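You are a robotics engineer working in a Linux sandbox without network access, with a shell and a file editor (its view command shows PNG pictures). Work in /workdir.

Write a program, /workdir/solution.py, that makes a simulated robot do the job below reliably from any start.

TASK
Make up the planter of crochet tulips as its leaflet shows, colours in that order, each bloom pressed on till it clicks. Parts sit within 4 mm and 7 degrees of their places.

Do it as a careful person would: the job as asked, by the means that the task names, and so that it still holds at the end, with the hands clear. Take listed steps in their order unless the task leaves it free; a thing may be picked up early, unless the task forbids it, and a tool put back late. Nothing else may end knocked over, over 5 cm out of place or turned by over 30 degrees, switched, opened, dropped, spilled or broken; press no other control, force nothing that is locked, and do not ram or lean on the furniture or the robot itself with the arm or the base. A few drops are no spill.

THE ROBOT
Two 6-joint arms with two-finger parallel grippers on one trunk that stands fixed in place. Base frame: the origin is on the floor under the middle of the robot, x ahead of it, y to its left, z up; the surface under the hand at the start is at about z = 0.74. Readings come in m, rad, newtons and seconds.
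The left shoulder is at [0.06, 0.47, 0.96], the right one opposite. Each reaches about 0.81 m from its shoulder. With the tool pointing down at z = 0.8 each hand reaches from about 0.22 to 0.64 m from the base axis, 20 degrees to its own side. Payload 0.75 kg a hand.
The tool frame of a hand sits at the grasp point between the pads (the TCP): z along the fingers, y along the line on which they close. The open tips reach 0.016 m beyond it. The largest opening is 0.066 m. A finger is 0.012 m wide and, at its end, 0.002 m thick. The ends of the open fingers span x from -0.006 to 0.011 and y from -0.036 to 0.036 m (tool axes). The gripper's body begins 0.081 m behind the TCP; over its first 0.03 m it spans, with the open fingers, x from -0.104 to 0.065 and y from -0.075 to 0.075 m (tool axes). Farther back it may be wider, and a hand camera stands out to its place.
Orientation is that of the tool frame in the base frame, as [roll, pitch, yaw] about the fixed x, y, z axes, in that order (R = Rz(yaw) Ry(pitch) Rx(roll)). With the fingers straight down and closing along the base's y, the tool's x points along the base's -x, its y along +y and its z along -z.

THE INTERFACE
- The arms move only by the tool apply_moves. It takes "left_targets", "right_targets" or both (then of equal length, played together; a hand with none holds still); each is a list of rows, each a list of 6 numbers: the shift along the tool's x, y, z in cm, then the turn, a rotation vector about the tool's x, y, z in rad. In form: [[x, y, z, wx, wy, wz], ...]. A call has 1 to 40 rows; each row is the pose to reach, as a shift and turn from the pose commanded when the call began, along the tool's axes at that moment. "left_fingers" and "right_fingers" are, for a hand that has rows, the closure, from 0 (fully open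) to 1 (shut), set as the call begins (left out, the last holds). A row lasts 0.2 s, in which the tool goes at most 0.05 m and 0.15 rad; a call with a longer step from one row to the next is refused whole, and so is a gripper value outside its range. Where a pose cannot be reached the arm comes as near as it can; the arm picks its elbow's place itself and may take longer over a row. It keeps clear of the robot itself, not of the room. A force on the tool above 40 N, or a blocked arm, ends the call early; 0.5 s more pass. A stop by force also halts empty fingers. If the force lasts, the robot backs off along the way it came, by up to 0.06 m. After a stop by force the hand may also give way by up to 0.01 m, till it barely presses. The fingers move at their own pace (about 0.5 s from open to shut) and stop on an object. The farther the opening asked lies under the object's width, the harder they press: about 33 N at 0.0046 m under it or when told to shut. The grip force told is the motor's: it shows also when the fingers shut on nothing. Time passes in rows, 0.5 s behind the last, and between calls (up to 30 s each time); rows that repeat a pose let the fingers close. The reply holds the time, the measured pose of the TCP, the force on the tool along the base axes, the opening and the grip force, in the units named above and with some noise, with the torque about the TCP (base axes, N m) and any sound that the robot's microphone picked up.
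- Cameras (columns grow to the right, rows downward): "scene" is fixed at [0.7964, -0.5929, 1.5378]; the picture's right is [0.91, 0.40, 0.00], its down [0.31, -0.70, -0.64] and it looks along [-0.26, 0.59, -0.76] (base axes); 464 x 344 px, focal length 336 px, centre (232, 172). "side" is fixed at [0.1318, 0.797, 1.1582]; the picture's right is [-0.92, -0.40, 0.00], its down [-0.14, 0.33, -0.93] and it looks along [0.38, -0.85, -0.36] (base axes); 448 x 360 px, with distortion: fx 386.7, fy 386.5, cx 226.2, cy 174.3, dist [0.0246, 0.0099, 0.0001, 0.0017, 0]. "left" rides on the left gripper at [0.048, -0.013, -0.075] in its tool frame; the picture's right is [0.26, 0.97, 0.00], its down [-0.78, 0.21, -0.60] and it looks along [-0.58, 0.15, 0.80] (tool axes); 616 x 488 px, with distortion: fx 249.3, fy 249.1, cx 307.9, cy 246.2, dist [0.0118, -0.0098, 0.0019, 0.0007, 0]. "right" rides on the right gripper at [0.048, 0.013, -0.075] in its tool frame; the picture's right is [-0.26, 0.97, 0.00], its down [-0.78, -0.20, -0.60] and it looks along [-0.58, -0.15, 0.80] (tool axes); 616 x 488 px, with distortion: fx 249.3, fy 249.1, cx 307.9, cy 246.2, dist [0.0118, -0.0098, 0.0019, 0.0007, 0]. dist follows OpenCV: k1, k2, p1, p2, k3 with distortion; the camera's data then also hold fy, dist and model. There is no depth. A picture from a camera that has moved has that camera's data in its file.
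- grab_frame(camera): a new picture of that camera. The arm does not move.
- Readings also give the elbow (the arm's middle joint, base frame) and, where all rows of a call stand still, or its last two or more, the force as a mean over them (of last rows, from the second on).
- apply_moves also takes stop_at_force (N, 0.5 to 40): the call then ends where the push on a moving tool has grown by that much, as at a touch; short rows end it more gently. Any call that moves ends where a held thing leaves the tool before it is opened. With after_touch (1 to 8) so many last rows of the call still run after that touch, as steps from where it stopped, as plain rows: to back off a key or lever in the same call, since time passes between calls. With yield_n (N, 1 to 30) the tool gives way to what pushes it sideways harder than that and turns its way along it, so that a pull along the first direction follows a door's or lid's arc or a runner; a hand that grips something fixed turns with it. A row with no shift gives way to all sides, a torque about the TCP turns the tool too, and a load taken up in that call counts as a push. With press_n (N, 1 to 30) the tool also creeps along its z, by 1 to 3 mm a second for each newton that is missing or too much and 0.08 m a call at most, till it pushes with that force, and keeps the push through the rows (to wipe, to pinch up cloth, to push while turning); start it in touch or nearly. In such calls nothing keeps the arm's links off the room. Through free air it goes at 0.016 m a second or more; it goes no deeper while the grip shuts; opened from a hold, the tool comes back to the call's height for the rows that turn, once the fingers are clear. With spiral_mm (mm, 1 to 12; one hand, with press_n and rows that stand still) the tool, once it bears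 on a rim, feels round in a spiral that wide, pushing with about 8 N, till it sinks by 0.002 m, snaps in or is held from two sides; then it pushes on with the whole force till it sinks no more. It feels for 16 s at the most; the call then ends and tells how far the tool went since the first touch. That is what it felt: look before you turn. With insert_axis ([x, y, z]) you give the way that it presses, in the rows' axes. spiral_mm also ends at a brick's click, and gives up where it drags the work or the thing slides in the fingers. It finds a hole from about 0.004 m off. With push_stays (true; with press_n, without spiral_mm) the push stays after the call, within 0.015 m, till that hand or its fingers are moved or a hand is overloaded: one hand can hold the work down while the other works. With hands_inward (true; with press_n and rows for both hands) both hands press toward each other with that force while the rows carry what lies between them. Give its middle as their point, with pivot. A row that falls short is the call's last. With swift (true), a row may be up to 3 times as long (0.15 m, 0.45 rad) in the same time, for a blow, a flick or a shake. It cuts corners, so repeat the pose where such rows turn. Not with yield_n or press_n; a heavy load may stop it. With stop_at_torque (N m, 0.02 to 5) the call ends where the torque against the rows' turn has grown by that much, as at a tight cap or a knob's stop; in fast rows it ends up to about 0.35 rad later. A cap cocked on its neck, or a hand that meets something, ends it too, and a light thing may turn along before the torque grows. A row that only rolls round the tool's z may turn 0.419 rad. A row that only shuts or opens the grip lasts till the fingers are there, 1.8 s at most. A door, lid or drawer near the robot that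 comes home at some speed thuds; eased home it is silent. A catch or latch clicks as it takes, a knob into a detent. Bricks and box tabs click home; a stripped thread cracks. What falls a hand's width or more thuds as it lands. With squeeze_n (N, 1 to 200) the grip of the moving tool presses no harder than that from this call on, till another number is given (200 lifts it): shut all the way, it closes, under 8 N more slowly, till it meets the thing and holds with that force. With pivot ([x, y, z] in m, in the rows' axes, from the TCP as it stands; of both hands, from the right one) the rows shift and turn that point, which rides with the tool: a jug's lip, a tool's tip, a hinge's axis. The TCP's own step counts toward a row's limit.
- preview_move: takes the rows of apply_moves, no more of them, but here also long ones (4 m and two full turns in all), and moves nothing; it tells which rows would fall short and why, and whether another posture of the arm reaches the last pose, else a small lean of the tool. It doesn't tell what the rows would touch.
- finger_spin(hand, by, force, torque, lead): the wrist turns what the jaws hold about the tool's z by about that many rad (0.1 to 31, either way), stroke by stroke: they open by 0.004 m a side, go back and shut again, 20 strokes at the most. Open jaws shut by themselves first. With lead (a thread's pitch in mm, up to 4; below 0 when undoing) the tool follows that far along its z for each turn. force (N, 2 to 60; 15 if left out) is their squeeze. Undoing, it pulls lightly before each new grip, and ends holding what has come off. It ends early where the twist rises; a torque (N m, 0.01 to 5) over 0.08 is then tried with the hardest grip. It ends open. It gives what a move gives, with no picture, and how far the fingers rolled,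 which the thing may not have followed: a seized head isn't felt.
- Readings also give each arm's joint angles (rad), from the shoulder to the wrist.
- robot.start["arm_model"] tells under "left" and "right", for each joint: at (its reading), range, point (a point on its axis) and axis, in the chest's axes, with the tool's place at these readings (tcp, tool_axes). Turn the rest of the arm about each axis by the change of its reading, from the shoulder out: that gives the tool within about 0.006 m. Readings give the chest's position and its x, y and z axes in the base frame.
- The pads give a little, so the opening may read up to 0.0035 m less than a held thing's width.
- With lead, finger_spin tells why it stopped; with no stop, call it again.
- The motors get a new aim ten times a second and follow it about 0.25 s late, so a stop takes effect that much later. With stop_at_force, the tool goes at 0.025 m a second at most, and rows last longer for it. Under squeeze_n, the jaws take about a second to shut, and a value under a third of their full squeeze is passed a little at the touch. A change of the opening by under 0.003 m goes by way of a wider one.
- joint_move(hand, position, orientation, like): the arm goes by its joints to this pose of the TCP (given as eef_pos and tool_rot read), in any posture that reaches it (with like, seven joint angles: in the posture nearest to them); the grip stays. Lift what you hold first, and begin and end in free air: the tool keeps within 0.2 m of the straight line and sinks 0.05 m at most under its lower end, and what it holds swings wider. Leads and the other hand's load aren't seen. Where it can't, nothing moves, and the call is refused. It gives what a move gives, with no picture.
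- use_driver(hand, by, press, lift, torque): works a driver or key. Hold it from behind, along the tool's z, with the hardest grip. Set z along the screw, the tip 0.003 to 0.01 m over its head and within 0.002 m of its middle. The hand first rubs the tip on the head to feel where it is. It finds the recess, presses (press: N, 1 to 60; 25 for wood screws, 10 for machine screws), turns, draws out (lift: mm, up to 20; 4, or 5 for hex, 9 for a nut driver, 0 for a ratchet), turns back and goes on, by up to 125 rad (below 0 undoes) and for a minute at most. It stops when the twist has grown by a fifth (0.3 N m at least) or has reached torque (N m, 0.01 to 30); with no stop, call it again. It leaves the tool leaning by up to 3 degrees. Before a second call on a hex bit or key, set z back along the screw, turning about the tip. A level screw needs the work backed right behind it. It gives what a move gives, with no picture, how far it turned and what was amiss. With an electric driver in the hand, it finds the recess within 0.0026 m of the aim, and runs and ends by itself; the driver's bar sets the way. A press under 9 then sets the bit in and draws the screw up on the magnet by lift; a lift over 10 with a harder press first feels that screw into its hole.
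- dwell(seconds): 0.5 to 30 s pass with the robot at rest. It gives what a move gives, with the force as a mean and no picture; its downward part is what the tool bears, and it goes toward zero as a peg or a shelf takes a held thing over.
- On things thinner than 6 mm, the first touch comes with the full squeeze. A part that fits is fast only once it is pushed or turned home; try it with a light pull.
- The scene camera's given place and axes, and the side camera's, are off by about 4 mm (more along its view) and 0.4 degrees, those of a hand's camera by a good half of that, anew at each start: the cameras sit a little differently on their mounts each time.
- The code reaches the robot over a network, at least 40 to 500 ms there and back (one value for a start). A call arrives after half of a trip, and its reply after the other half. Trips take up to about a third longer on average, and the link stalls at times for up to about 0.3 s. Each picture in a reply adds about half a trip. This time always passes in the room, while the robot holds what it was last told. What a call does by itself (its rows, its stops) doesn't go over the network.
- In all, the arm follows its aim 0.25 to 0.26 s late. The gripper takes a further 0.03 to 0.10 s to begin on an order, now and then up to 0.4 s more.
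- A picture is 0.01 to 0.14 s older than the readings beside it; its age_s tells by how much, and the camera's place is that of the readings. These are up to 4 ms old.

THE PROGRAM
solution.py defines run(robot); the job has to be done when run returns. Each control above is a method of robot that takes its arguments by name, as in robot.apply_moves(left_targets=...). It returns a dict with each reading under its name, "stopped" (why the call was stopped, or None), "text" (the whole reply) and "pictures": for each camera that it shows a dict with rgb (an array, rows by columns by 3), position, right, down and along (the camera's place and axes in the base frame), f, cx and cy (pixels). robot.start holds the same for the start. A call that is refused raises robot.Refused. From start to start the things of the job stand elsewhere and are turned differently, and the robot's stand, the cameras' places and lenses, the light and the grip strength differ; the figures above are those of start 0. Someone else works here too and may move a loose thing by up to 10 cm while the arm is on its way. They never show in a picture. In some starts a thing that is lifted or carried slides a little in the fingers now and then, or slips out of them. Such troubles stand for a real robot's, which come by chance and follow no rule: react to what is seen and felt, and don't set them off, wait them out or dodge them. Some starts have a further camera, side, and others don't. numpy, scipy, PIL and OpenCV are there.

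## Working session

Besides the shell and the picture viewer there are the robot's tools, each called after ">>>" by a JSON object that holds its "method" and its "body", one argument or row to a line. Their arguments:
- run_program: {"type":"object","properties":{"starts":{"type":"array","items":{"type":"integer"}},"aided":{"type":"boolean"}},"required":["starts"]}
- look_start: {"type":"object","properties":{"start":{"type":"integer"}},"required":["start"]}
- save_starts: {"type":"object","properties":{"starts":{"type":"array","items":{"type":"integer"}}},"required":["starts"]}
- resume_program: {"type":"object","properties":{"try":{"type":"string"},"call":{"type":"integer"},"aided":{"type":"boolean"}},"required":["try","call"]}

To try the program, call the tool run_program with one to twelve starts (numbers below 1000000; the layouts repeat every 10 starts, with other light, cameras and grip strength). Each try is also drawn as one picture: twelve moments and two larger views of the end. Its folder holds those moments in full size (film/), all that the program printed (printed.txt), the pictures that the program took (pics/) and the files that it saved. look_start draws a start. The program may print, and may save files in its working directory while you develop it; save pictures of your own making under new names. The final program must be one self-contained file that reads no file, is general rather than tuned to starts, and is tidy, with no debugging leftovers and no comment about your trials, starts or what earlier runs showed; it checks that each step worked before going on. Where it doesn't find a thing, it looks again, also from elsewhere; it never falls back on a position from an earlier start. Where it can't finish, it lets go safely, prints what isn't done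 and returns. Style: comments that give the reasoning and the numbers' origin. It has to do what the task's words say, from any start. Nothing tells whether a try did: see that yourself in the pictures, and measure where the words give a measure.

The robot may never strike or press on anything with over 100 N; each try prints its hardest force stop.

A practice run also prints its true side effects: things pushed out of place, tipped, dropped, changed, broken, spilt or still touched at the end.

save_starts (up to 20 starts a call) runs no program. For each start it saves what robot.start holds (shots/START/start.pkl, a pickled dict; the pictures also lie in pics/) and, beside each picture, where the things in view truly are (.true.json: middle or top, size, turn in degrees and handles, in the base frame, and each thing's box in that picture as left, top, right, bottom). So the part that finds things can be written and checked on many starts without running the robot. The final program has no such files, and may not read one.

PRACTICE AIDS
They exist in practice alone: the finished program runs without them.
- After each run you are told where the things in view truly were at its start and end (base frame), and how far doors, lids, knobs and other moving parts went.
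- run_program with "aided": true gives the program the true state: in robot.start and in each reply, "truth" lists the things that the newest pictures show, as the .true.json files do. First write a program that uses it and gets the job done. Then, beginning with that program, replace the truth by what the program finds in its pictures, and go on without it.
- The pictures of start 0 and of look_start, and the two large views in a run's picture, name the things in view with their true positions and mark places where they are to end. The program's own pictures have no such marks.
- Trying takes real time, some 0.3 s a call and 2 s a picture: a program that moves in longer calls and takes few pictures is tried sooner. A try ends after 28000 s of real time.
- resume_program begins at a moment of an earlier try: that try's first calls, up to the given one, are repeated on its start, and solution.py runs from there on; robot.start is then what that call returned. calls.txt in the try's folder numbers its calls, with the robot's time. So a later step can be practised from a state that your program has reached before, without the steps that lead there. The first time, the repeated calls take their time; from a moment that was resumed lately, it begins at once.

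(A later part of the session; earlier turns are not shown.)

```bash
cd /workdir; cat src/60_bench.py src/85_run.py
```

```text
# ----------------------------------------------------------------------------
# The bench: what is where, and looking and moving about on it
# ----------------------------------------------------------------------------

# Places of the left camera (x, y, z) and the spots on the table that it looks at
# (x, y); the right one mirrors them. They cover all that the arm can reach from
# several sides, and turn each joint enough to calibrate it.
SURVEY = np.array([(.25, .45, 1.10, .40, .45), (.45, .52, 1.12, .64, .47), (.42, .50, 1.05, .45, .10),
                   (.55, .40, 1.10, .50, .17), (.52, .33, 1.10, .70, .28), (.46, .16, 1.06, .76, .00),
                   (.38, .12, 1.12, .56, .02), (.28, .08, 1.10, .40, -.06), (.32, .14, 1.05, .70, .20),
                   (.35, .22, 1.08, .50, .42), (.30, .25, 1.12, .48, .24), (.22, .30, 1.10, .30, .14),
                   (.24, .16, 1.10, .25, -.02), (.27, .42, 1.10, .26, .26), (.30, .42, 1.05, .62, .05)])

KIT = [PLANTER_KIND, PAD_KIND, RACK_KIND, *BLOOM_KINDS.values(), TOADSTOOL_KIND] + [LEAVES_KIND, STEM_KIND] * 5
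SEEN_WELL = 0.4  # true parts have half of their outline or more confirmed, ghosts a quarter


class Bench:
    def __init__(self, robot):
        self.link = Link(robot)
        self.arms = list(self.link.arms.values())
        self.parts = [Part(kind) for kind in KIT]
        self.planter, self.pad, self.rack = self.parts[:3]
        self.clutter = Clutter()

    def placed(self, without=()):
        """The parts whose places are known, apart from those in a hand."""
        held = [arm.held for arm in self.arms]
        return [part for part in self.parts if not part.lost and part not in held and part not in without]

    def space(self, arm, without=(), other_postures=None, extra=()):
        """What an arm must avoid, with the other arm where it is or in the given postures."""
        other = arm.other
        postures = [other.q] if other_postures is None else other_postures
        moving = [arm_skin(other, q, other.opening) for q in postures]
        if other.held:
            moving += [other.chain.tool(q).place(other.load) for q in postures]
        return Space(arm, np.vstack([self.clutter.skin, *extra] + [part.skin for part in self.placed(without)]),
                     np.vstack(moving))

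    def go(self, arm, q, opening=None):
        """Take an arm to a posture by a free way, setting the fingers to opening where there is most room."""
        space = self.space(arm)
        if opening is not None and abs(opening - arm.opening) > 2 * MM:
            path = space.route(arm.q, q, min(arm.opening, opening))
            room = space.room(path, max(arm.opening, opening))
            roomy = np.argmax(room >= min(room.max(), TRAVEL_ROOM))
            if roomy:
                arm.follow(path[:roomy + 1])
            arm.fingers(opening)
        if np.abs(q - arm.q).max() > 0.02:
            arm.follow(space.route(arm.q, q, arm.opening, arm.load))

    def park(self, arm):
        self.go(arm, arm.parked)
        if not arm.aim_known:
            arm.regain_aim()

    def retreat(self, arm):
        """Park an arm from wherever it got stuck."""
        for away in ((0, 0), (10 * MM, 30 * MM), (40 * MM, 0), (40 * MM, 30 * MM)):
            try:
                if any(away):
                    arm.straight(backed_off(arm.tool, away), stride=0.006, learn=False)
                return self.park(arm)
            except Trouble as trouble:
                print(f"While backing off: {trouble}.")

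    def look(self, arm):
        """Take a picture, and note the loose parts that are no longer where they were."""
        view = arm.look()
        self.clutter.carve(view)
        for part in self.placed():
            if not part.fitted and length(part.pose.p - view.pose.p) < 0.45 and view.emptiness(part.skin) > 0.55:
                print(f"The {part.kind.name} has left its place.")
                part.lost = True
        return view

    def tour(self, shift=(0, 0, 0)):
        """Pictures of the whole table from above all things, with the cameras shifted so from their usual places."""
        views = []
        for arm in [arm for arm in self.arms if not arm.held]:
            mirror = np.array([1, np.sign(arm.chain.shoulder[1]), 1])
            self.park(arm.other)
            for row in SURVEY:
                pose = arm.looking((row[:3] + shift) * mirror, np.r_[row[3:], TABLE_Z + 0.02] * mirror, 14 * DEG)
                q = arm.chain.solve(pose)
                if arm.chain.possible(q):
                    with contextlib.suppress(NoWay):
                        self.go(arm, q, FULL_OPENING)
                        views.append(arm.look())
            self.park(arm)
        return views

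    def survey(self):
        """Calibrate the arms and find the kit. Returns the pictures."""
        for arm in self.arms:
            arm.follow(np.linspace(arm.q, arm.parked, 20), learn=False)
            arm.regain_aim()
        views = self.tour()
        for arm in self.arms:
            arm.learn_camera([view for view in views if view.arm is arm])
        calibrate(views, {arm.side: arm.chain for arm in self.arms})
        self.find_lost(Slices(views), standing_only=True)
        self.level(views)
        for view in views:
            self.clutter.carve(view)
        self.clutter.forget(self.placed())
        return views

    def level(self, views):
        """Calibration leaves the table a few mm off level: fit a plane through the parts' feet."""
        feet = np.array([part.pose.p - part.kind.rests[0].p for part in self.placed()])
        if len(feet) < 8:
            raise Hopeless("the kit is not on the table")
        middle = feet.mean(0)
        slope = least_squares(lambda slope: (feet - middle) @ np.r_[slope[:2], 1] + slope[2], np.zeros(3),
                              loss="soft_l1", f_scale=1 * MM).x
        R = swing(unit(np.r_[slope[:2], 1]), UP)
        anchor = Pose(np.r_[middle[:2], TABLE_Z + slope[2]] - R @ middle, R)
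        for arm in self.arms:
            arm.chain.anchor = anchor
        for thing in views + self.placed():
            thing.pose = anchor @ thing.pose
        for part in self.placed():
            guess = self.guess(part, 3)
            fit([guess], views, 3 * MM)
            part.pose = guess.pose

    def around(self, part):
        """The parts that may hide a part, and the green ones among them if it is green."""
        held = [arm.held for arm in self.arms if arm.held]
        for arm in self.arms:
            if arm.held:
                arm.held.pose = arm.tool @ arm.grip
        screens = [other for other in self.placed() + held if other is not part]
        return screens, [other for other in screens if {part.kind, other.kind} <= {STEM_KIND, LEAVES_KIND}]

    def guess(self, part, shift_mm):
        """A guess that a part is where it was last seen, resting as it did."""
        kind, pose = part.kind, part.pose
        on_table = abs(pose.R[2, 2]) > 0.99 and abs(part.skin[:, 2].min() - TABLE_Z) < 4 * MM
        if on_table and pose.R[2, 2] > 0:
            pose = standing(*pose.p[:2], yaw_of(pose))
        lean = 0.3 if on_table else 2.5
        swivel = np.clip(shift_mm * MM / length(kind.shape.corners[:, :2]).max() / DEG, 0.5, 6)
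        return Guess(EYELETS if part is self.pad and part.fitted else kind.shape, pose,
                     spread((shift_mm, shift_mm, 1), (lean, lean, swivel)), None, *self.around(part))

    def find_lost(self, slices, standing_only=False):
        lost = [part for part in self.parts if part.lost]
        for kind in dict.fromkeys(part.kind for part in lost):
            wanted = [part for part in lost if part.kind is kind]
            rests = kind.rests[:1] if standing_only else kind.rests
            taken = [part for part in self.placed() if not (part.fitted and self.planter.lost)]
            for part, guess in zip(wanted, slices.find(kind, len(wanted), rests, taken)):
                self.update(part, guess.pose)

    def search(self):
        """Find the parts that are lost, with the cameras at other places each time."""
        for shift in ((0, 0, 0), (-0.04, 0.04, -0.03), (0.03, -0.03, 0.03)):
            if any(part.lost for part in self.parts):
                self.find_lost(Slices(self.tour(shift)))
        lost = [part.kind.name for part in self.parts if part.lost]
        if lost:
            raise Hopeless(f"these can't be found: {', '.join(lost)}")

    def update(self, part, pose):
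        """Note where a part is. All that is fitted rides with the planter and the pad."""
        if part is self.planter and part.pose or part is self.pad and part.fitted:
            shift = part.kind.like(pose, part.pose) @ part.pose.inverse()
            for rider in self.parts:
                if rider.fitted or rider is self.planter:
                    rider.pose = shift @ rider.pose
        else:
            part.pose = part.kind.like(pose, part.pose) if part.fitted else pose
        part.lost = False

    def watch(self, arm, points, eyes, nearest, without=(), other_postures=None):
        """Take an arm to the best place from which it sees these points, and look."""
        space = self.space(arm, other_postures=other_postures)
        for q in itertools.islice(lookouts(space, points, self.placed(without), eyes, nearest), 6):
            try:
                self.go(arm, q, FULL_OPENING)
            except NoWay:
                continue
            return self.look(arm)
        raise Trouble(f"the {arm.side} arm has no place to watch from")


# ----------------------------------------------------------------------------
# The job
# ----------------------------------------------------------------------------

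MOST_MOVES, MOST_TROUBLES = 100, 30  # the job takes 17 moves, and some more for parts that rest on the way


class Job(Planner):
    def carry_out(self, move, part, slot=None):
        if not move.arm:
            raise Trouble(f"there is no way to move the {part.kind.name}")
        if move.arm.held is not part:
            self.take(part, move)
        if move.last:
            self.fit_in(move.arm, slot, move.target)
        else:
            self.set_down(move.arm, move.target)

    def prepare(self):
        """Make one move toward having the planter at its site and room around it. Returns whether one was needed."""
        in_the_way = self.in_the_way()
        if in_the_way:
            move, part = self.plan_aside(in_the_way)
            if move.arm or self.path and any(swept(part, self.path) for part in in_the_way):
                self.carry_out(move, part)
                return True
        if self.path and misfit(PLANTER_KIND, self.planter.pose, self.path[-1]) < 5:
            self.path = None
        if self.path:
            self.drag(*self.plan_drag())
        return bool(self.path)

    def fill(self, step):
        """Make one move toward filling a step's slots."""
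        kinds = dict.fromkeys(slot.kind for slot in step if not slot.part)
        for slot in [slot for kind in kinds for slot in self.open_slots(kind)]:
            move, part = self.plan(self.loose(slot.kind), slot)
            if move.arm:
                return self.carry_out(move, part, slot)
        # Other parts stand too close to these.
        wanted = np.array([part.pose.p for kind in kinds for part in self.loose(kind)])
        gaps = {part: level_gaps(part.skin, wanted, 0.15).min() for part in self.movable() if part.kind not in kinds}
        for neighbour in sorted(gaps, key=gaps.get):
            move = self.plan_aside([neighbour])[0] if gaps[neighbour] < 0.15 else Move()
            if move.arm:
                return self.carry_out(move, neighbour)
        raise Trouble(f"there is no way to fit the {part.kind.name}")

    def advance(self):
        """Make the next move. Returns whether anything was left to do."""
        step = next((step for step in self.steps if not all(slot.done for slot in step)), [])
        held = next((arm.held for arm in self.arms if arm.held), None)
        askew = next((slot for slot in step if slot.part and not slot.done), None)
        if held and not self.path and held.kind in [slot.kind for slot in step]:
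            slot = self.open_slots(held.kind)[0]
            self.carry_out(*self.plan([held], slot), slot)
        elif held:
            self.carry_out(*self.plan_aside([held]))
        elif askew:
            self.adjust(askew, self.plan_adjusting(askew.part))
        elif step and (self.pad.fitted or not self.prepare()):
            self.fill(step)
        return bool(step)

    def inspect(self):
        """Look the planter over, a pair of holes at a time. Returns whether all still sits well."""
        views = []
        for hole in HOLES.reshape(3, 2, 3).mean(1):
            points = self.pad.pose.place(hole + np.outer([20, 60, 110], UP) * MM)
            arm, eyes = min(self.arms, key=lambda arm: length(arm.chain.shoulder - points[0])), []
            self.park(arm.other)
            for _ in range(2):
                views.append(self.watch(arm, points, eyes, 0.2, self.parts))
                eyes.append(views[-1].pose.p)
        for slot in self.slots:
            self.check(slot, views)
        return all(slot.done for slot in self.slots)

    def begin(self):
        """Calibrate, find the kit and read the leaflet."""
        colours = read_leaflet(self.survey()) or read_leaflet(self.tour((0.04, 0, -0.02)))
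        if not colours:
            raise Hopeless("the leaflet can't be read")
        print("The leaflet shows, from the left:", ", ".join(colours))
        self.lay_out(colours)

    def work(self):
        troubles = 0
        for _ in range(MOST_MOVES):
            try:
                self.decided &= not self.planter.lost
                if self.planter.lost or not any(arm.held for arm in self.arms):
                    self.search()
                if not self.decided and not self.pad.fitted:
                    self.choose_site()
                if not self.advance() and self.inspect():
                    return
            except Trouble as trouble:
                print(f"Trouble: {trouble}.")
                troubles += 1
                if troubles > MOST_TROUBLES:
                    break
                for arm in sorted(self.arms, key=lambda arm: arm.held is not None):
                    self.retreat(arm)
        raise Hopeless("too much went wrong")

    def finish(self):
        """Leave the hands empty and clear of everything."""
        for arm in self.arms:
            if arm.held:
                with contextlib.suppress(Trouble):
                    self.carry_out(*self.plan_aside([arm.held]))
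            self.retreat(arm)


def run(robot):
    job = Job(robot)
    try:
        job.begin()
        job.work()
        print("The planter is made up.")
    except (Hopeless, Trouble) as reason:
        print(f"Giving up: {reason}.")
        print("Not fitted:", ", ".join(slot.kind.name for slot in job.slots if not slot.done) or "all parts")
    job.finish()
```

```bash
cd /workdir; cat src/80_job.py; cat dev/h.py dev/j.py; cat lg.sh
```

```text
# ----------------------------------------------------------------------------
# Deciding which part goes where next
# ----------------------------------------------------------------------------

CORRIDOR = 45 * MM  # beside the dragged planter, for the hand on its wall
SPINE = np.outer(np.linspace(-130, 130, 9), [1, 0, 0]) * MM  # the planter lies within PLANTER_RADIUS of these
PLANTER_RADIUS = 43 * MM


def drag_paths(start, sites, bend, count=13):
    """Poses on the ways from start to sites. The larger bend is, the later they go sideways."""
    share = np.linspace(0, 1, count)
    shift, turned = sites.p - start.p, wrap(yaw_of(sites) - yaw_of(start), np.pi)
    return standing(start.p[0] + np.multiply.outer(shift[..., 0], share),
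                    start.p[1] + np.multiply.outer(shift[..., 1], share ** bend),
                    yaw_of(start) + np.multiply.outer(turned, share))


def swept(part, paths):
    """Whether the planter, dragged along each of these paths, would come too close to a part."""
    gaps = level_gaps(part.skin, paths.place(SPINE)).min(-1)
    return gaps.min(-1) < np.minimum(PLANTER_RADIUS + CORRIDOR, gaps[..., 0] - 4 * MM)


class Planner(Worker):
    def __init__(self, robot):
        super().__init__(robot)
        self.root = Slot(PLANTER_KIND, part=self.planter)
        self.steps = []  # the leaflet's steps, each a list of slots
        self.decided = False  # whether the planter's site is chosen
        self.path = None  # along which the planter is still to be dragged

    def lay_out(self, colours):
        """The leaflet's steps: pad, stems, leaves, blooms in these colours from the left, toadstool."""
        pad = Slot(PAD_KIND, self.root)
        stems = [Slot(STEM_KIND, pad, hole[:2]) for hole in HOLES[:5]]
        self.steps = [[pad], stems, [Slot(LEAVES_KIND, stem) for stem in stems],
                      [Slot(BLOOM_KINDS[colour], stem) for colour, stem in zip(colours, stems)],
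                      [Slot(TOADSTOOL_KIND, pad, HOLES[5, :2])]]

    @property
    def slots(self):
        return [slot for step in self.steps for slot in step]

    @property
    def site(self):
        """Where the planter is to be filled, with its first hole on the robot's left."""
        if self.pad.fitted:
            return self.pad.pose @ standing(0, 0, z=-PAD_KIND.seat)
        return leftward(self.path[-1] if self.path else self.planter.pose)

    def loose(self, kind=None):
        return [part for part in self.placed([self.planter, self.rack])
                if not part.fitted and kind in (None, part.kind)]

    def movable(self):
        """The loose parts that can stand about on the table."""
        return [part for part in self.loose() if part.kind is not STEM_KIND]

    def finished(self, site):
        """Points on the finished planter."""
        return np.vstack([slot.planned(site).place(slot.kind.shape.skin) for slot in [self.root] + self.slots])

    def spaces(self, without=(), extra=()):
        """Each arm's space, with the other arm parked."""
        return [self.space(arm, without, [arm.other.parked], extra) for arm in self.arms]

    def picking_costs(self, parts, planter):
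        """How hard it is to take each part with these points for the planter, and no loose part in the way."""
        spaces = self.spaces([part for part in self.parts if part is not self.rack], [planter])
        return np.array([min(Stop(space, part.kind, part.pose[None], part.kind.holds).cheapest() for space in spaces)
                         for part in parts])

    def choose_site(self):
        """Find the place for the planter at which the job is easiest, and the way there.

        Where it stands, an arm seldom reaches both a part and that part's hole.
        """
        start, parts = self.planter.pose, self.movable()
        x, y, turned = np.mgrid[0.3:0.62:0.02, -0.16:0.2:0.02, -45:46:15].reshape(3, -1)
        turned = np.r_[0, turned] * DEG
        sites = leftward(standing(np.r_[start.p[0], x], np.r_[start.p[1], y], yaw_of(start) + turned))
        fixed = np.vstack([self.clutter.skin, self.rack.skin])
        rest = np.array([part.kind.resting_cost for part in parts])
        bends, costs, before = (1, 3, 8), [], self.picking_costs(parts, self.planter.skin)
        for bend in bends:
            paths = drag_paths(start, sites, bend)
            gaps = level_gaps(fixed, paths.place(SPINE)).min(-1) - PLANTER_RADIUS
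            free = gaps.min(1) > np.minimum(15 * MM, gaps[:, 0] - 2 * MM)
            cost = np.where(free, 0.1 * bend + 2 * np.clip(1 - gaps[:, -1] / (50 * MM), 0, 1), np.inf)
            for part, price in zip(parts, np.where(np.isfinite(before), rest, 30)):
                cost[free] += price * swept(part, paths[free])
            costs.append(cost)
        cost = np.min(costs, axis=0) + 8 * length(sites.p - start.p) + 4 * np.abs(turned)
        cost[1:] += 2  # for dragging it at all
        free = np.flatnonzero(np.isfinite(cost))
        for slot in self.slots:
            cost[free] += self.fitting_cost(slot, sites[free])
        # What it costs to take the parts past the planter is slow to work out, so only the best sites get it.
        least, known = self.picking_costs(parts, np.zeros((0, 3))).clip(max=30), set()
        while cost.argmin() not in known:
            best = cost.argmin()
            known.add(best)
            if len(known) > 25:
                cost[np.setdiff1d(free, list(known))] = np.inf
            early = np.minimum(before, self.picking_costs(parts, sites[best].place(PLANTER.skin))) + rest
            cost[best] += (np.minimum(self.picking_costs(parts, self.finished(sites[best])), early).clip(max=30) - least).sum()
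        best, self.decided = cost.argmin(), True
        self.path = drag_paths(start, sites[best], bends[np.argmin(costs, axis=0)[best]]) if best else None

    def fitting_cost(self, slot, sites):
        """The arms' strain in filling a slot with the planter at each site, with a rest on the way if need be."""
        kind, costs = slot.kind, []
        holds = [hold for hold in kind.holds if hold.fits and hold.tilt == 45 and (kind is PAD_KIND or hold.dislike < 0.3)]
        dislike = np.array([hold.dislike for hold in holds])
        for space in self.spaces():
            goal = Stop(space, kind, slot.planned(sites), holds, kind.hover).strain + dislike
            if kind is TOADSTOOL_KIND:  # the flowers beside it leave room only for a hand that comes from across
                goal = goal[:, [5, 6, 7, 17, 18, 19]]
            starts = Stop(space, kind, stacked([part.pose for part in self.parts if part.kind is kind]), holds).strain.min(1)
            costs.append((goal.min(1) + np.minimum(starts.min(0), kind.resting_cost)).min(1))
        return np.minimum(np.min(costs, axis=0), 30)

    def in_the_way(self):
        """The parts that the planter would run into, or that its flowers would put out of reach."""
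        parts = [part for part in self.movable() if part is not self.pad]
        now, later = (self.picking_costs(parts, skin) for skin in (self.planter.skin, self.finished(self.site)))
        shut_in = [part for part, cost, then in zip(parts, now, later) if cost + part.kind.resting_cost < then]
        return [part for part in self.movable() if part in shut_in or self.path and swept(part, self.path)]

    def plan_drag(self):
        """The move that takes the planter farthest along its path, and that stretch of the path."""
        start, holds, spaces = self.planter.pose, PLANTER_KIND.holds, self.spaces([self.planter])
        path = self.path[min(length(self.path.p - start.p).argmin(), len(self.path.p) - 3):]
        share = np.linspace(0, 1, len(path.p))
        # The way begins where the planter truly is, and joins the planned one at its end.
        first = PLANTER_KIND.like(start, path[0])
        path = standing(*(path.p + np.outer(1 - share, first.p - path[0].p)).T[:2],
                        yaw_of(path) + (1 - share) * wrap(yaw_of(first) - yaw_of(path[0])))
        starts, ends = ([Stop(space, PLANTER_KIND, poses, holds, rise) for space in spaces]
                        for poses, rise in ((path[:1], None), (path[2:], 0)))
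        for stop in starts + ends:
            stop.cost[:, 1] = np.inf  # it can't be turned end for end
        while True:
            move = first_move(starts, ends, goal_cost=6 * (1 - share[2:]) + 2 * (share[2:] < 1))
            if not move.arm:
                raise Trouble("no hand can drag the planter")
            stretch, side = path[:length(path.p - move.target.p).argmin() + 1], self.arms.index(move.arm)
            q = move.arm.chain.solve(stretch @ move.hold.tool)
            free = (spaces[side].room(q, move.hold.width) > 5 * MM) & np.isfinite(move.arm.chain.strain(q))
            if free.all():
                return move, stretch
            ends[side].cost[max(free.argmin() - 2, 0):, :, holds.index(move.hold)] = np.inf

    def resting_places(self, part):
        """Free places on the table for a part, and what speaks against each."""
        kind, random = part.kind, np.random.default_rng(0)
        upright = part.pose.R[2, 2] > 0.9
        # A toadstool stands only on its point, and a stem not at all; all else is best left standing.
        rests = kind.rests[1:2] if kind in (TOADSTOOL_KIND, STEM_KIND) else kind.rests[:1 if upright else 2]
        x, y, yaw = random.uniform((0.2, -0.42, 0), (0.66, 0.6, 2 * np.pi), (1500 if kind.round else 6000, 3)).T
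        places = standing(x, y, yaw) @ stacked(rests)[random.integers(len(rests), size=len(x))]
        things = [self.clutter.skin] + [other.skin for other in self.placed([part])]
        for other in self.loose():  # the hand comes to a far part low over the table
            way = min((arm.chain.shoulder - other.pose.p for arm in self.arms), key=length) * [1, 1, 0]
            if other is not part and length(way) > 0.55:
                things.append(other.pose.p + np.outer(np.linspace(0, length(way) - 0.55, 20), unit(way)))
        skin = kind.shape.skin
        footprints = places.place(np.vstack([skin[random.choice(len(skin), 60)], kind.shape.corners[::7]]))
        gaps = level_gaps(np.vstack(things), footprints).min(1)
        if self.path:
            spines = self.path.place(SPINE).reshape(-1, 3)
            gaps = np.minimum(gaps, level_gaps(spines, footprints, 0.2).min(1) - PLANTER_RADIUS - CORRIDOR)
        free = gaps > 12 * MM
        cost = kind.resting_cost + 2 * np.clip(1 - gaps / (60 * MM), 0, 1) ** 2 + 2 * length(places.p - part.pose.p)
        best = np.flatnonzero(free)[np.argsort(cost[free])][:700 if kind.round else 2500]
        return places[best], cost[best]

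    def plan(self, parts, slot):
        """The best first move toward filling a slot with one of these parts, and that part."""
        for rests in (False, True):
            move, part = min([(self.plan_part(part, slot, rests), part) for part in parts], key=lambda pair: pair[0].cost)
            if move.cost < 2 * slot.kind.resting_cost:
                break
        return move, part

    def plan_aside(self, parts):
        """The best move that takes one of these parts to a place where it can wait, and that part."""
        moves = [(self.plan_part(part, self.open_slots(part.kind)[0], True, early=True), part) for part in parts]
        return min(moves, key=lambda pair: pair[0].cost)

    def plan_part(self, part, slot, rests, early=False):
        """The first move toward a slot, with rests on the table if allowed.

        A part that is moved early must rest, and at a place where it can be had when its turn has come.
        """
        kind, holds = part.kind, list(part.kind.holds)
        now = later = self.spaces([part])
        if early:
            planter = self.site.place(PLANTER.skin) if part is self.pad else self.finished(self.site)
            later = self.spaces([part, self.planter, self.pad], [planter])
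        holder = next((arm for arm in self.arms if arm.held is part), None)
        if holder:
            holds.append(Hold(holder.grip.inverse(), holder.hold.width, fits=holder.hold.fits))
        seat = slot.planned(self.site) if early else slot.pose
        starts = [Stop(space, kind, part.pose[None], holds) for space in now]
        goals = [Stop(space, kind, seat[None], holds, kind.hover) for space in now]
        for start, goal in zip(starts, goals):
            goal.cost[..., [not hold.fits for hold in holds]] = np.inf
            if early:
                goal.checked = set(np.ndindex(goal.cost.shape))
            if holder:
                start.cost[:], start.checked = np.inf, {(0, 0, len(holds) - 1)}
                start.cost[0, 0, -1] = 0 if start.arm is holder else np.inf
        places, cost = self.resting_places(part) if rests else (None, [])
        if not len(cost):
            return Move() if early else first_move(starts, goals)
        puts = [Stop(space, kind, places, holds, SETTING_RISE) for space in now]
        picks = [Stop(space, kind, places, holds) for space in later]
        for pick in picks:
            pick.cost[..., len(kind.holds):] = np.inf
        return first_move(starts, goals, 0.0, puts, picks, cost, direct=not early)

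    def plan_adjusting(self, part):
        holds = [hold for hold in part.kind.holds if hold.fits]
        stops = [Stop(space, part.kind, part.pose[None], holds) for space in self.spaces([part])]
        move = first_move(stops, stops)
        if not move.arm:
            raise Trouble(f"no hand can get at the {part.kind.name}")
        return move

    def open_slots(self, kind):
        """A kind's empty slots, in an order that keeps the filled ones out of the hand's way."""
        slots = [slot for slot in self.slots if slot.kind is kind and not slot.part]
        shoulder, site = self.arms[int(self.rack.pose.p[1] < 0)].chain.shoulder, self.site
        if kind is LEAVES_KIND:  # the far row first, since the hand comes from across
            ahead = site.R[:, 1] * np.sign(site.R[:, 1] @ (site.p - shoulder))
            return sorted(slots, key=lambda slot: -round(ahead @ (slot.planned(site).p - site.p) / (8 * MM)))
        return sorted(slots, key=lambda slot: -length(slot.planned(site).p - shoulder))
# ---- dev harness ----
import pickle,time,types,glob,os
np.set_printoptions(precision=1,suppress=True,linewidth=170)
DEV=types.SimpleNamespace(calls=0,views=[],truth=[],start=None,t=0,log=open('log.txt','w'),bench=None)
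_call=Link.call
def _logged(self,name,**k):
    DEV.calls+=1
    r=_call(self,name,**k)
    if r.get('truth'): DEV.truth=r['truth']
    DEV.t=r.get('time_s',DEV.t); DEV.last=r
    odd=[l for l in r['text'].splitlines() if l.startswith('heard')]+([r['stopped']] if r['stopped'] else [])
    if odd: log('  !',name,odd)
    return r
Link.call=_logged
def log(*a): print(f'[{DEV.calls} {DEV.t:.0f}s]',*a,file=DEV.log,flush=True)
_look=Arm.look
def _looked(self):
    v=_look(self); v.n=len(DEV.views); v.fits=[]
    DEV.views.append(dict(side=v.arm.side,q=v.q,opening=v.opening,oq=v.other[1:],lens=v.lens,distortion=v.distortion,focal=v.focal,pose=P2(v.pose),call=DEV.calls,truth=DEV.truth,fits=v.fits)); return v
Arm.look=_looked
def P2(p): return None if p is None else (np.array(p.p),np.array(p.R))
def dump_views():
    pickle.dump(dict(start=DEV.start,state=state(DEV.bench),views=DEV.views),open('views.pkl','wb'))
SHAPES=dict(PLANTER=PLANTER,PAD=PAD,EYELETS=EYELETS,RACK=RACK,STEM=STEM,LEAVES=LEAVES,TOADSTOOL=TOADSTOOL,**BLOOMS)
def shname(s): return next((k for k,x in SHAPES.items() if x is s),'?')
_fit=fit
def fit(guesses,views,reach=8*MM):
    before=[g.pose for g in guesses]; _fit(guesses,views,reach)
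    if len(views)<=8 and not getattr(DEV,'quiet',0):
        rec=[(shname(g.shape),P2(g.pose),P2(b),g.spread,P2(g.frame),[(r.kind.name,P2(r.pose),r in g.rivals) for r in g.screens]) for g,b in zip(guesses,before)]
        for v in views: v.fits.append(rec)
        log('  fit',[v.n for v in views],*[f"{shname(g.shape)} a{g.agreement:.2f} s{g.shown/MM:.0f} d{(g.pose.p-b.p)/MM} r{rotvec_of(g.pose.R@b.R.T)/DEG} q{g.doubt(np.zeros(3))/MM:.1f}" for g,b in zip(guesses,before)])
_find=Slices.find
def _quiet_find(self,*a):
    DEV.quiet=1; r=_find(self,*a); DEV.quiet=0; log('  find',a[0].name,len(self.views),[(round(g.agreement,2),(g.pose.p/MM).round().tolist(),round(g.pose.R[2,2],2)) for g in r]); return r
Slices.find=_quiet_find
def state(b):
    return dict(calls=DEV.calls,arms=[dict({k:getattr(a,k,None) for k in('trim','aim','aim_known','grey','finger_pixels')},errors=a.chain.errors,anchor=P2(a.chain.anchor),grip=P2(a.grip),held=b.parts.index(a.held) if a.held else None) for a in b.arms],
        parts=[(P2(p.pose),p.fitted,p.lost) for p in b.parts],seen=b.clutter.seen_through.astype(np.uint8),extra=b.dev_state() if hasattr(b,'dev_state') else None)
def checkpoint(b,tag=''):
    pickle.dump(dict(start=DEV.start,state=state(b)),open(f'ck{DEV.calls}.pkl','wb')); log('CHECKPOINT',DEV.calls,tag)
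def restore(b,s):
    for a,d in zip(b.arms,s['arms']):
        for k in('trim','aim','aim_known','grey','finger_pixels'): setattr(a,k,d[k])
        a.chain.errors=d['errors']; a.chain.anchor=Pose(*d['anchor']); a.grip=d['grip'] and Pose(*d['grip']); a.held=None if d['held'] is None else b.parts[d['held']]
    for p,(pose,f,*l) in zip(b.parts,s['parts']): p.pose=pose and Pose(*pose); p.fitted=f; p.lost=l[0] if l else False
    b.clutter.seen_through=s['seen'].astype(int)
def begin(robot,cls,ck=None):
    if ck:
        d=pickle.load(open(glob.glob('/workdir/runs/'+ck)[0],'rb')); DEV.start=d['start']; b=cls(types.SimpleNamespace(start=d['start'])); b.link.robot=robot; restore(b,d['state']); DEV.calls=d['state']['calls']
        if d['state']['extra'] is not None: b.dev_restore(d['state']['extra'])
        b.link.call('dwell',seconds=0.5)
    else:
        DEV.start={k:v for k,v in robot.start.items() if k!='truth'}; b=cls(robot)
    DEV.bench=b; return b
def tr(*names):
    for t in DEV.truth:
        if any(n in t['name'] for n in names): log('   truth',t['name'],t['centre'],'yaw',t['yaw'],'tilt',t['tilt'],t['foot_top_z'])
def tn(part):
    p=part.pose.place(part.kind.shape.corners).mean(0); key={'planter':'planter','pad':'pad'}.get(part.kind.name,part.kind.name.split()[-1])
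    T=[t for t in DEV.truth if key in t['name']]
    if T: t=min(T,key=lambda t:length(np.array(t['centre'])-p)); log('   truth',t['name'],t['centre'],'yaw',t['yaw'],'tilt',t['tilt'],t['foot_top_z'])
# ---- full job with logging ----
import traceback
def _err(part):
    """truth of the nearest thing of that kind against the belief"""
    key={'planter':'planter','pad':'pad','leaf pair':'leaf'}.get(part.kind.name,part.kind.name.split()[-1])
    c=part.kind.shape.corners; p=part.pose.place((c.min(0)+c.max(0))/2)
    T=[t for t in DEV.truth if key in t['name']]
    if not T: return ''
    t=min(T,key=lambda t:length(np.array(t['centre'])-p)); return f"truth {t['centre']} d{(np.array(t['centre'])-p)/MM} yaw{t['yaw']} tilt{t['tilt']} z{t['foot_top_z']}"
class Dev(Job):
    def dev_state(s): return dict(colours=[x.kind.name.split()[0] for x in s.steps[3]] if s.steps else None,slots=[(s.parts.index(x.part) if x.part else None,x.done) for x in s.slots],path=P2(s.path),decided=s.decided,
        holds=[a.held and (P2(a.hold.tool),a.hold.width,a.hold.fits) for a in s.arms])
    def dev_restore(s,d):
        s.lay_out(d['colours']); s.path=d['path'] and Pose(*d['path']); s.decided=d['decided']
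        for x,(k,done) in zip(s.slots,d['slots']): x.part=None if k is None else s.parts[k]; x.done=done
        for a,h in zip(s.arms,d['holds']): a.hold=h and Hold(Pose(*h[0]),h[1],fits=h[2])
    def advance(s): checkpoint(s); dump_views(); return super().advance()
    def choose_site(s):
        super().choose_site(); log('SITE',s.site.p*100,yaw_of(s.site)/DEG,bool(s.path))
    def carry_out(s,m,part,slot=None):
        if m.arm:
            t=m.target@m.hold.tool
            log('MOVE',part.kind.name,m.arm.side,'%.1f'%m.cost,'from',part.pose.p[:2]*100,('slot %d'%s.slots.index(slot)) if m.last else 'rest',m.target.p[:2]*100,'h%d t%d'%(np.arctan2(t.R[1,2],t.R[0,2])/DEG,m.hold.tilt),'at',m.hold.tool.place(PINCH)/MM)
        super().carry_out(m,part,slot)
    def drag(s,m,path): log('MOVE drag',m.arm.side,path.p[-1]*100); super().drag(m,path); log('  dragged',s.planter.pose.p*100,yaw_of(s.planter.pose)/DEG,_err(s.planter))
    def adjust(s,slot,m): log('MOVE adjust',slot.kind.name); super().adjust(slot,m)
    def check(s,slot,views):
        r=super().check(slot,views); p=slot.part
        log('  CHECK',s.slots.index(slot),p.kind.name,r,slot.done,(p.pose.p-slot.pose.p)/MM,rotvec_of(p.kind.like(p.pose,slot.pose).R@slot.pose.R.T)/DEG,_err(p)); return r
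    def push_home(s,arm,slot):
        log('  entry',((arm.tool@arm.grip).p-slot.pose.p)/MM)
        try: super().push_home(arm,slot)
        finally: log('  pushed',((arm.tool@arm.grip).p-slot.pose.p)/MM,'F',DEV.last.get(arm.side+'_contact_force'))
_settle=Arm.settle
def _s(self,goal,point,*a):
    r=_settle(self,goal,point,*a)
    if r>1.5*MM: log('  settle miss',(goal-self.tool.place(point))/MM,'F',DEV.last.get(self.side+'_contact_force'))
    return r
Arm.settle=_s
_print=print
def print(*a,**k):
    if k.get('file'): return _print(*a,**k)
    _print(*a); log('PRINT',*a)
CK=globals().get('CK')
def run(robot):
    job=begin(robot,Dev,CK)
    try:
        try:
            if not CK: job.begin()
            job.work(); print('The planter is made up.')
        except (Hopeless,Trouble) as reason: print('Giving up:',reason)
        job.finish()
    except Exception: log(traceback.format_exc()); raise
    finally: dump_views()
#!/bin/bash
# lg.sh RUN [pattern]  compact log
for d in /workdir/runs/$1*; do echo "== $(basename $d)"; grep -E "${2:-MOVE|PRINT|CHECK |!|settle|entry|pushed|Error}" $d/log.txt | sed -E 's/ +/ /g; s/\[ /[/g; s/truth \[[^]]*\] //' | cut -c1-${W:-150}; done
```

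```bash
cd /workdir; W=200 ./lg.sh 039_start0 | tail -40; W=200 ./lg.sh 039_start6 | tail -40; ls runs/039_start0 runs/039_start6 runs/039_start1; cat runs/039_start0/printed.txt | tail -20
```

```text
== 039_start0
[66 141s] PRINT The leaflet shows, from the left: red, yellow, purple, white, pink
[66 141s] MOVE yellow bloom right 2.7 from [48.1 -24.5] rest [45.3 -32.9] h-44 t35 at [0. 0. 24.]
[86 214s] MOVE white bloom right 2.7 from [36.2 -24.8] rest [34.3 -35.1] h-58 t35 at [0. 0. 24.]
[89 228s] PRINT The white bloom has left its place.
[89 228s] PRINT Trouble: the white bloom is not where it was.
[153 367s] MOVE white bloom right 2.9 from [35.2 -15.8] rest [34.3 -35.1] h-58 t35 at [0. 0. 24.]
[171 426s] MOVE pad left 3.3 from [44.8 -2.9] rest [24.9 21.2] h-98 t45 at [0. 0. 51.]
[194 477s] MOVE drag left [32. -8. 74.]
[209 516s] MOVE pad left 2.6 from [25.2 21.2] slot 0 [33. -7.4] h-122 t36 at [20. 0. 51.]
[226 561s] entry [-0.2 0.3 35.9]
[242 582s] pushed [-0.1 -2. -0.6] F None
[246 587s] CHECK 0 pad True True [0. -2.2 -0.9] [0. -0.8 0.4] d[0.7 -3.1 0.3] yaw-123.0 tilt0 z[0.748, 0.8]
[247 595s] MOVE stem left 0.3 from [48.1 17.5] slot 5 [29.5 -14.3] h-106 t53 at [-0. 0. 70.]
[272 681s] entry [-1. -0.7 34.5]
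[283 694s] pushed [0. -0.9 12.9] F None
[284 698s] PRINT Trouble: the stem did not go home.
[286 712s] MOVE stem left 0.0 from [29.4 -14.5] slot 5 [29.4 -14.4] h-106 t55 at [0.9 -0.9 64.8]
[292 731s] entry [-0.7 0.5 33.2]
[303 744s] pushed [-0.1 0.3 12.7] F None
[304 749s] PRINT Trouble: the stem did not go home.
[306 762s] MOVE stem left 0.0 from [29.6 -14.7] slot 5 [29.6 -14.5] h-106 t56 at [1.1 -0.9 64.8]
[320 803s] entry [-0.1 -0.3 35.4]
[331 816s] pushed [-0.9 1. 12.9] F None
[332 821s] PRINT Trouble: the stem did not go home.
[334 834s] MOVE stem left 0.0 from [29.5 -14.8] slot 5 [29.6 -14.6] h-106 t58 at [0.9 -0.9 64.6]
[341 856s] entry [0.5 0.1 34.8]
[352 870s] pushed [-0.4 0.5 12.9] F None
[353 874s] PRINT Trouble: the stem did not go home.
[355 887s] MOVE stem left 0.3 from [29.6 -14.7] slot 5 [29.7 -14.5] h-105 t60 at [0.7 -1. 64.3]
[371 933s] entry [0.1 -0. 33.9]
[382 946s] pushed [-0.8 1.6 12.5] F None
[383 950s] PRINT Trouble: the stem did not go home.
[385 964s] MOVE stem left 1.1 from [29.6 -14.7] slot 5 [29.7 -14.5] h-105 t63 at [1.3 -0.9 64.7]
[396 996s] entry [0.4 0.5 33.5]
[407 1009s] pushed [-0.7 0.8 12.6] F None
[408 1013s] PRINT Trouble: the stem did not go home.
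[408 1013s] PRINT Giving up: too much went wrong
== 039_start6
[66 119s] PRINT The leaflet shows, from the left: red, yellow, purple, white, pink
[66 119s] MOVE pink bloom right 2.8 from [35.5 -11.7] rest [23.2 -9.3] h-175 t35 at [0. 0. 24.]
[84 184s] MOVE pad right 3.3 from [48.7 -12.4] rest [26. -38.5] h-82 t25 at [0. 0. 50.5]
[94 203s] settle miss [1.7 1.1 1. ] F [-2.6, -3.0, -2.7]
[105 224s] MOVE drag right [46. -4. 74.]
[122 264s] MOVE pad right 2.3 from [26. -38.5] slot 0 [46.6 -4.6] h67 t25 at [0. 0. 50.5]
[144 316s] entry [0.6 0.5 35.2]
[159 331s] pushed [-0.4 -0.3 0.5] F None
[163 336s] CHECK 0 pad True True [0.2 0.4 -0.8] [-0.3 -0.2 0. ] d[0.1 -2.6 -0.3] yaw-113.0 tilt0 z[0.748, 0.8]
[164 341s] MOVE stem left 0.4 from [48.9 16.3] slot 5 [44.2 -11.8] h-23 t62 at [0. 0. 70.]
[185 387s] entry [-0.1 -0. 34.6]
[196 398s] pushed [0.8 -1.4 13.9] F None
[197 401s] PRINT Trouble: the stem did not go home.
[199 413s] MOVE stem left 0.1 from [44.2 -11.9] slot 5 [44.1 -11.7] h-83 t59 at [7. -0.6 69.4]
[209 438s] entry [-0.1 0.1 33.8]
[220 448s] pushed [-0.8 -1. 12.9] F None
[221 452s] PRINT Trouble: the stem did not go home.
[223 463s] MOVE stem left 0.1 from [44.2 -11.9] slot 5 [44.2 -11.7] h-82 t61 at [7.5 -0.7 69.2]
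[242 510s] entry [-2.7 -2.7 37.4]
[249 515s] pushed [-1.9 -3.5 36. ] F None
[250 518s] PRINT Trouble: the stem did not go home.
[252 529s] MOVE stem left 0.1 from [44. -12.1] slot 5 [44.2 -11.7] h-82 t61 at [8.1 -0.7 69.9]
[265 562s] entry [-0.9 -0.1 33. ]
[276 572s] pushed [0.8 -3. 12.6] F None
[277 575s] PRINT Trouble: the stem did not go home.
[279 587s] MOVE stem left 0.1 from [44.4 -12. ] slot 5 [44.3 -11.7] h-82 t61 at [8.5 -0.7 69.7]
[291 617s] entry [-0.9 -0.3 35. ]
[302 627s] pushed [0.4 -2.2 12.3] F None
[303 631s] PRINT Trouble: the stem did not go home.
[305 642s] MOVE stem left 0.2 from [44.5 -12.1] slot 5 [44.4 -11.8] h-37 t63 at [8.9 -0.6 69.9]
[317 672s] entry [0.4 0.2 34.8]
[329 684s] pushed [-0.5 0.6 11.8] F None
[330 687s] PRINT Trouble: the stem did not go home.
[332 700s] MOVE stem left 0.2 from [44.5 -11.9] slot 5 [44.4 -11.8] h-37 t65 at [9.3 -0.6 70.4]
[340 731s] PRINT Trouble: the place for the stem is not where it was.
[340 731s] PRINT Giving up: too much went wrong
runs/039_start0:
calls.txt
ck153.pkl
ck171.pkl
ck194.pkl
ck209.pkl
ck247.pkl
ck286.pkl
ck306.pkl
ck334.pkl
ck355.pkl
ck385.pkl
ck66.pkl
ck86.pkl
film
film.png
log.txt
pics
printed.txt
solution.py
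views.pkl

runs/039_start1:
calls.txt
ck102.pkl
ck146.pkl
ck195.pkl
ck292.pkl
ck364.pkl
ck436.pkl
ck477.pkl
ck518.pkl
ck66.pkl
ck85.pkl
film
film.png
log.txt
pics
printed.txt
solution.py
views.pkl

runs/039_start6:
calls.txt
ck105.pkl
ck122.pkl
ck164.pkl
ck199.pkl
ck223.pkl
ck252.pkl
ck279.pkl
ck305.pkl
ck332.pkl
ck66.pkl
ck84.pkl
film
film.png
log.txt
pics
printed.txt
solution.py
views.pkl
The leaflet shows, from the left: red, yellow, purple, white, pink
The white bloom has left its place.
Trouble: the white bloom is not where it was.
Trouble: the stem did not go home.
Trouble: the stem did not go home.
Trouble: the stem did not go home.
Trouble: the stem did not go home.
Trouble: the stem did not go home.
Trouble: the stem did not go home.
Giving up: too much went wrong
```

```bash
cd /workdir; cat src/45_finding.py; sed -n 1,110p src/20_calibration.py
```

```text
# ----------------------------------------------------------------------------
# Finding parts anywhere on the table
# ----------------------------------------------------------------------------

class Slices:
    """What some views say about level slices of the space above the table.

    A point is inside a part if most views show the part's colour there. A view
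    that shows the table there tells strongly that it is empty, while any other
    colour may just be something in front.
    """
    CELL = 3 * MM

    def __init__(self, views, low=(0.17, -0.55), high=(0.82, 0.68)):
        self.views, self.counts = views, {}
        self.cells = np.stack(np.meshgrid(*map(np.arange, low, high, [self.CELL] * 2), indexing="ij"), -1)

    def support(self, height, accepts):
        if height not in self.counts:
            points = np.insert(self.cells, 2, TABLE_Z + height, axis=-1)
            labels = np.array([view.labels_at(view.project(points)) for view in self.views], np.uint8)
            self.counts[height] = np.stack([(labels == k).sum(0, np.uint8) for k in COLOUR.values()], -1)
        against = np.array([{"table": 2.0, "hidden": 0.0}.get(name, 0.5) for name in COLOUR]) * ~accepts
        votes = self.counts[height] @ accepts.astype(np.float32)
        return (votes / (votes + self.counts[height] @ against + 0.5)).astype(np.float32)

    def candidates(self, shape, rest, yaws, count):
        """The likeliest poses of a shape that lies as in rest, turned by one of the yaws."""
        heights = rest.place(shape.skin)[:, 2]
        heights = np.unique(np.maximum(np.round(np.percentile(heights, [25, 50, 75]) / (4 * MM)), 1)) * 4 * MM
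        radius = int(length(rest.place(shape.corners)[:, :2]).max() / self.CELL) + 5
        patch = np.stack(np.meshgrid(*[np.arange(-radius, radius + 1) * self.CELL] * 2, indexing="ij"), -1)
        scores = np.zeros((len(yaws),) + self.cells.shape[:2], np.float32)
        for height in heights:
            gaps = shape.gaps(rest.local(np.insert(patch, 2, height, axis=-1)))
            core, ring = gaps.min(-1) < 0.5 * MM, np.abs(gaps.min(-1) - 9 * MM) < 3 * MM
            support = self.support(height, shape.accepts[gaps.argmin(-1)[core]].any(0))
            stencil = (core / max(core.sum(), 1) - ring / ring.sum()).astype(np.float32) / len(heights)
            for score, yaw in zip(scores, yaws):
                turning = cv2.getRotationMatrix2D((radius, radius), yaw / DEG, 1)
                score += cv2.filter2D(support, -1, cv2.warpAffine(stencil, turning, stencil.shape))
        best = scores.max(0)
        peaks = np.argwhere((best == ndimage.maximum_filter(best, 7)) & (best > 0.12))
        peaks = peaks[np.argsort(-best[tuple(peaks.T)])][:count]
        return [standing(*self.cells[i, j], yaws[scores[:, i, j].argmax()]) @ rest for i, j in peaks]

    def find(self, kind, count, rests, taken=()):
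        """Up to count fitted guesses of a kind, the best first, apart from the parts in taken."""
        guesses = []
        for rest in rests:
            upright = abs(rest.R[2, 2]) > 0.99
            period = 2 * np.pi / (kind.turns if upright else 1)
            yaws = [0] if upright and kind.round else np.arange(0, period, 7 * MM / length(kind.shape.corners[:, :2]).max())
            for pose in self.candidates(kind.shape, rest, yaws, count + len(taken) + 2):
                lean = 4 if kind is STEM_KIND or not upright else 0.5  # stems stand loose in their rack
                guesses.append(Guess(kind.shape, pose, spread((8, 8, 5), (lean, lean, 10)), screens=taken))
                fit(guesses[-1:], self.views)
        found, others = [], [(part.kind.shape, part.pose) for part in taken]
        for guess in sorted(guesses, key=lambda guess: -guess.agreement):
            skin = guess.pose.place(kind.shape.skin)
            shared = max([np.mean(shape.gap(pose.local(skin)) < 3 * MM) for shape, pose in others], default=0)
            if guess.agreement > 0.35 and shared < 0.3 and len(found) < count:
                found.append(guess)
                others.append((kind.shape, guess.pose))
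        return found


def read_leaflet(views):
    """The blooms' colours from left to right, or None if the leaflet is not seen well.

    Its panel "from above" shows the planter as a dark bar with a disc over each hole.
    """
    names = list(BLOOMS)
    corners = np.float32([(1, 1), (1, -1), (-1, -1), (-1, 1)]) * PLANTER.corners.max(0)[:2].astype(np.float32)
    dots = np.array(list(itertools.product((-5, 0, 5), repeat=2))) * MM
    votes = np.zeros((6, len(names)))
    for view in views:
        ink = ~np.isin(view.labels, [COLOUR[name] for name in ("white", "table", "hidden")])
        ink = cv2.morphologyEx(ink.astype(np.uint8), cv2.MORPH_CLOSE, np.ones((3, 3)))
        for contour in cv2.findContours(ink, cv2.RETR_LIST, cv2.CHAIN_APPROX_NONE)[0]:
            hull = cv2.convexHull(contour)
            quad = cv2.approxPolyDP(hull, 0.025 * cv2.arcLength(hull, True), True)[:, 0].astype(np.float32)
            if len(quad) != 4 or cv2.contourArea(contour) < max(300, 0.8 * cv2.contourArea(hull)):
                continue
            # Begin with the short side that is farther to the left, and go round clockwise.
            sides, middles = length(np.roll(quad, -1, axis=0) - quad), view.rays((np.roll(quad, -1, axis=0) + quad) / 2)
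            quad = np.roll(quad, -max(np.argsort(sides)[:2], key=lambda k: np.arctan2(*middles[k, 1::-1])), axis=0)
            discs = cv2.perspectiveTransform(HOLES[:, None, :2] + dots, cv2.getPerspectiveTransform(corners, quad))
            shares = (view.labels_at(discs)[..., None] == [COLOUR[name] for name in names]).mean(1)
            if shares[5, names.index("red")] > 0.3 and (shares[:5].max(0) > 0.3).sum() >= 4:
                votes += shares
    slots, colours = linear_sum_assignment(votes[:5], maximize=True)
    return [names[k] for k in colours] if (votes[slots, colours] > 0.6).sum() >= 4 else None


def level_gaps(things, points, most=0.1):
    """How far each point is from the nearest of things, seen from above."""
    cells = np.unique(np.round(things[:, :2] / (3 * MM)), axis=0) * 3 * MM
    return cKDTree(cells).query(points[..., :2], distance_upper_bound=most)[0].clip(max=most)


class Clutter:
    """Everything else on the table: a block of space, from which each view carves what it sees through."""
    CELL = 10 * MM

    def __init__(self):
        self.cells = np.moveaxis(np.mgrid[0.1:0.92:self.CELL, -0.78:0.8:self.CELL,
                                          TABLE_Z + self.CELL / 2:TABLE_Z + 0.15:self.CELL], 0, -1)
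        self.seen_through = np.zeros(self.cells.shape[:3], int)

    @property
    def filled(self):
        """One view may err, two don't; and nothing floats."""
        return np.logical_and.accumulate(self.seen_through < 2, axis=2)

    def carve(self, view):
        filled = self.filled
        self.seen_through[filled] += view.shows_table(self.cells[filled])

    def forget(self, parts):
        """Parts that are known by their shapes are no clutter, nor are the strips of table that they hide."""
        gaps = level_gaps(np.vstack([part.skin for part in parts]), self.cells[:, :, 0])
        self.seen_through[gaps < 15 * MM] = 2
        patches, count = ndimage.label(self.filled[..., 0])
        self.seen_through[ndimage.maximum(gaps, patches, np.arange(count + 1))[patches] < 45 * MM] = 2

    @property
    def skin(self):
        return self.cells[self.filled & ~ndimage.binary_erosion(self.filled)]


# ----------------------------------------------------------------------------
# Pictures, and the calibration of both arms from them
# ----------------------------------------------------------------------------

class View:
    """A hand camera's picture, with the postures in which it was taken."""

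    def __init__(self, picture, arm, other):
        self.rgb = np.ascontiguousarray(picture["rgb"], np.uint8)
        self.arm, self.q, self.opening = arm, arm.q.copy(), arm.opening
        self.other = other, other.q.copy(), other.opening
        self.lens = np.array([[picture["f"], 0, picture["cx"]],
                              [0, picture.get("fy", picture["f"]), picture["cy"]], [0, 0, 1]])
        self.distortion = np.array(picture.get("dist", np.zeros(5)), float)
        self.focal = picture["f"]
        self.pose = arm.chain.camera(self.q)

    def project(self, points):
        """Pixels of points; those behind the camera land far outside the picture."""
        x, y, z = np.moveaxis(self.pose.local(points), -1, 0)
        z = np.maximum(z, 1e-3)
        x, y = x / z, y / z
        r2 = np.minimum(x * x + y * y, 3.0)  # the lens model ends at the corners
        k1, k2, p1, p2, k3 = self.distortion
        radial = 1 + r2 * (k1 + r2 * (k2 + r2 * k3))
        near = r2 < 3.0
        u = x * radial + near * (2 * p1 * x * y + p2 * (r2 + 2 * x * x))
        v = y * radial + near * (2 * p2 * x * y + p1 * (r2 + 2 * y * y))
        return np.stack([u, v], -1) * np.diag(self.lens)[:2] + self.lens[:2, 2]

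    def normalised(self, pixels):
        pixels = np.asarray(pixels, float).reshape(-1, 1, 2)
        if not len(pixels):
            return np.zeros((0, 2))
        return cv2.undistortPoints(pixels, self.lens, self.distortion)[:, 0]

    def rays(self, pixels):
        flat = self.normalised(pixels)
        return unit(np.c_[flat, np.ones(len(flat))]) @ self.pose.R.T

    def at_height(self, pixels, z):
        rays = self.rays(pixels)
        return self.pose.p + rays * (z - self.pose.p[2]) / np.minimum(rays[:, 2:], -1e-3)

    def inside(self, pixels, border=2):
        height, width = self.rgb.shape[:2]
        u, v = pixels[..., 0], pixels[..., 1]
        return (u >= border) & (v >= border) & (u <= width - 1 - border) & (v <= height - 1 - border)

    def pixel_size(self, point):
        return length(point - self.pose.p) / self.focal

    @cached_property
    def hands(self):
        """Mask of the pixels that may show a hand."""
        height, width = self.rgb.shape[:2]
        rows, columns = np.mgrid[1.5:height:4, 1.5:width:4]
        rays = self.rays(np.stack([columns, rows], -1))
        own = self.pose @ self.arm.chain.mount().inverse()
        other, q, opening = self.other
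        met = np.minimum(hand_entry(own, self.opening, self.pose.p, rays, 1 * MM, body=False),
                         hand_entry(other.chain.tool(q), opening, self.pose.p, rays, 2 * MM))
        coarse = np.isfinite(met).reshape(rows.shape).astype(np.float32)
        return cv2.resize(coarse, (width, height)) > 0.1

    @cached_property
    def labels(self):
        return label_colours(self.rgb, self.arm.grey, self.hands)

    def labels_at(self, pixels):
        height, width = self.labels.shape
        u, v = np.moveaxis(np.clip(pixels + 0.5, 0, (width - 1, height - 1)).astype(int), -1, 0)
        return np.where(self.inside(pixels), self.labels[v, u], COLOUR["hidden"])

    def shows_table(self, points):
        """Whether the table is seen through these points, with two pixels to spare."""
        pixels = self.project(points)[:, None] + [(0, 0), (2, 0), (-2, 0), (0, 2), (0, -2)]
        return (self.labels_at(pixels) == COLOUR["table"]).all(1)

    def emptiness(self, points):
        """The share of the points in sight through which the table is seen."""
        in_sight = self.labels_at(self.project(points)) != COLOUR["hidden"]
        return self.shows_table(points).sum() / max(in_sight.sum(), len(points) / 3)

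    def colours_at(self, pixels):
        """Colours at a table (rows by columns) of pixel positions."""
        return cv2.remap(self.rgb.astype(np.float32), pixels.astype(np.float32), None, cv2.INTER_LINEAR)

    @cached_property
    def keypoints(self):
        """Pixels and looks (RootSIFT) of the features of the room."""
        bright = cv2.GaussianBlur(self.rgb.max(2), (0, 0), 3)
        usable = (bright > 0.12 * np.percentile(bright, 90)) & ~self.arm.finger_pixels
        sift = cv2.SIFT_create(1200, contrastThreshold=0.02, enable_precise_upscale=True)
        found, looks = sift.detectAndCompute(cv2.cvtColor(self.rgb, cv2.COLOR_RGB2GRAY), usable.astype(np.uint8))
        if len(found) < 2:
            return np.zeros((0, 2)), np.zeros((0, 128), np.float32)
        return np.array([k.pt for k in found]), np.sqrt(looks / looks.sum(1, keepdims=True))


def meet(origins, directions):
    """The point nearest to several rays, and how firmly they fix it (0 if parallel)."""
    across = np.eye(3) - directions[:, :, None] * directions[:, None, :]
    normal = across.sum(0)
    point = np.linalg.solve(normal + 1e-9 * np.eye(3), apply(across, origins).sum(0))
    return point, np.linalg.eigvalsh(normal)[0]
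```

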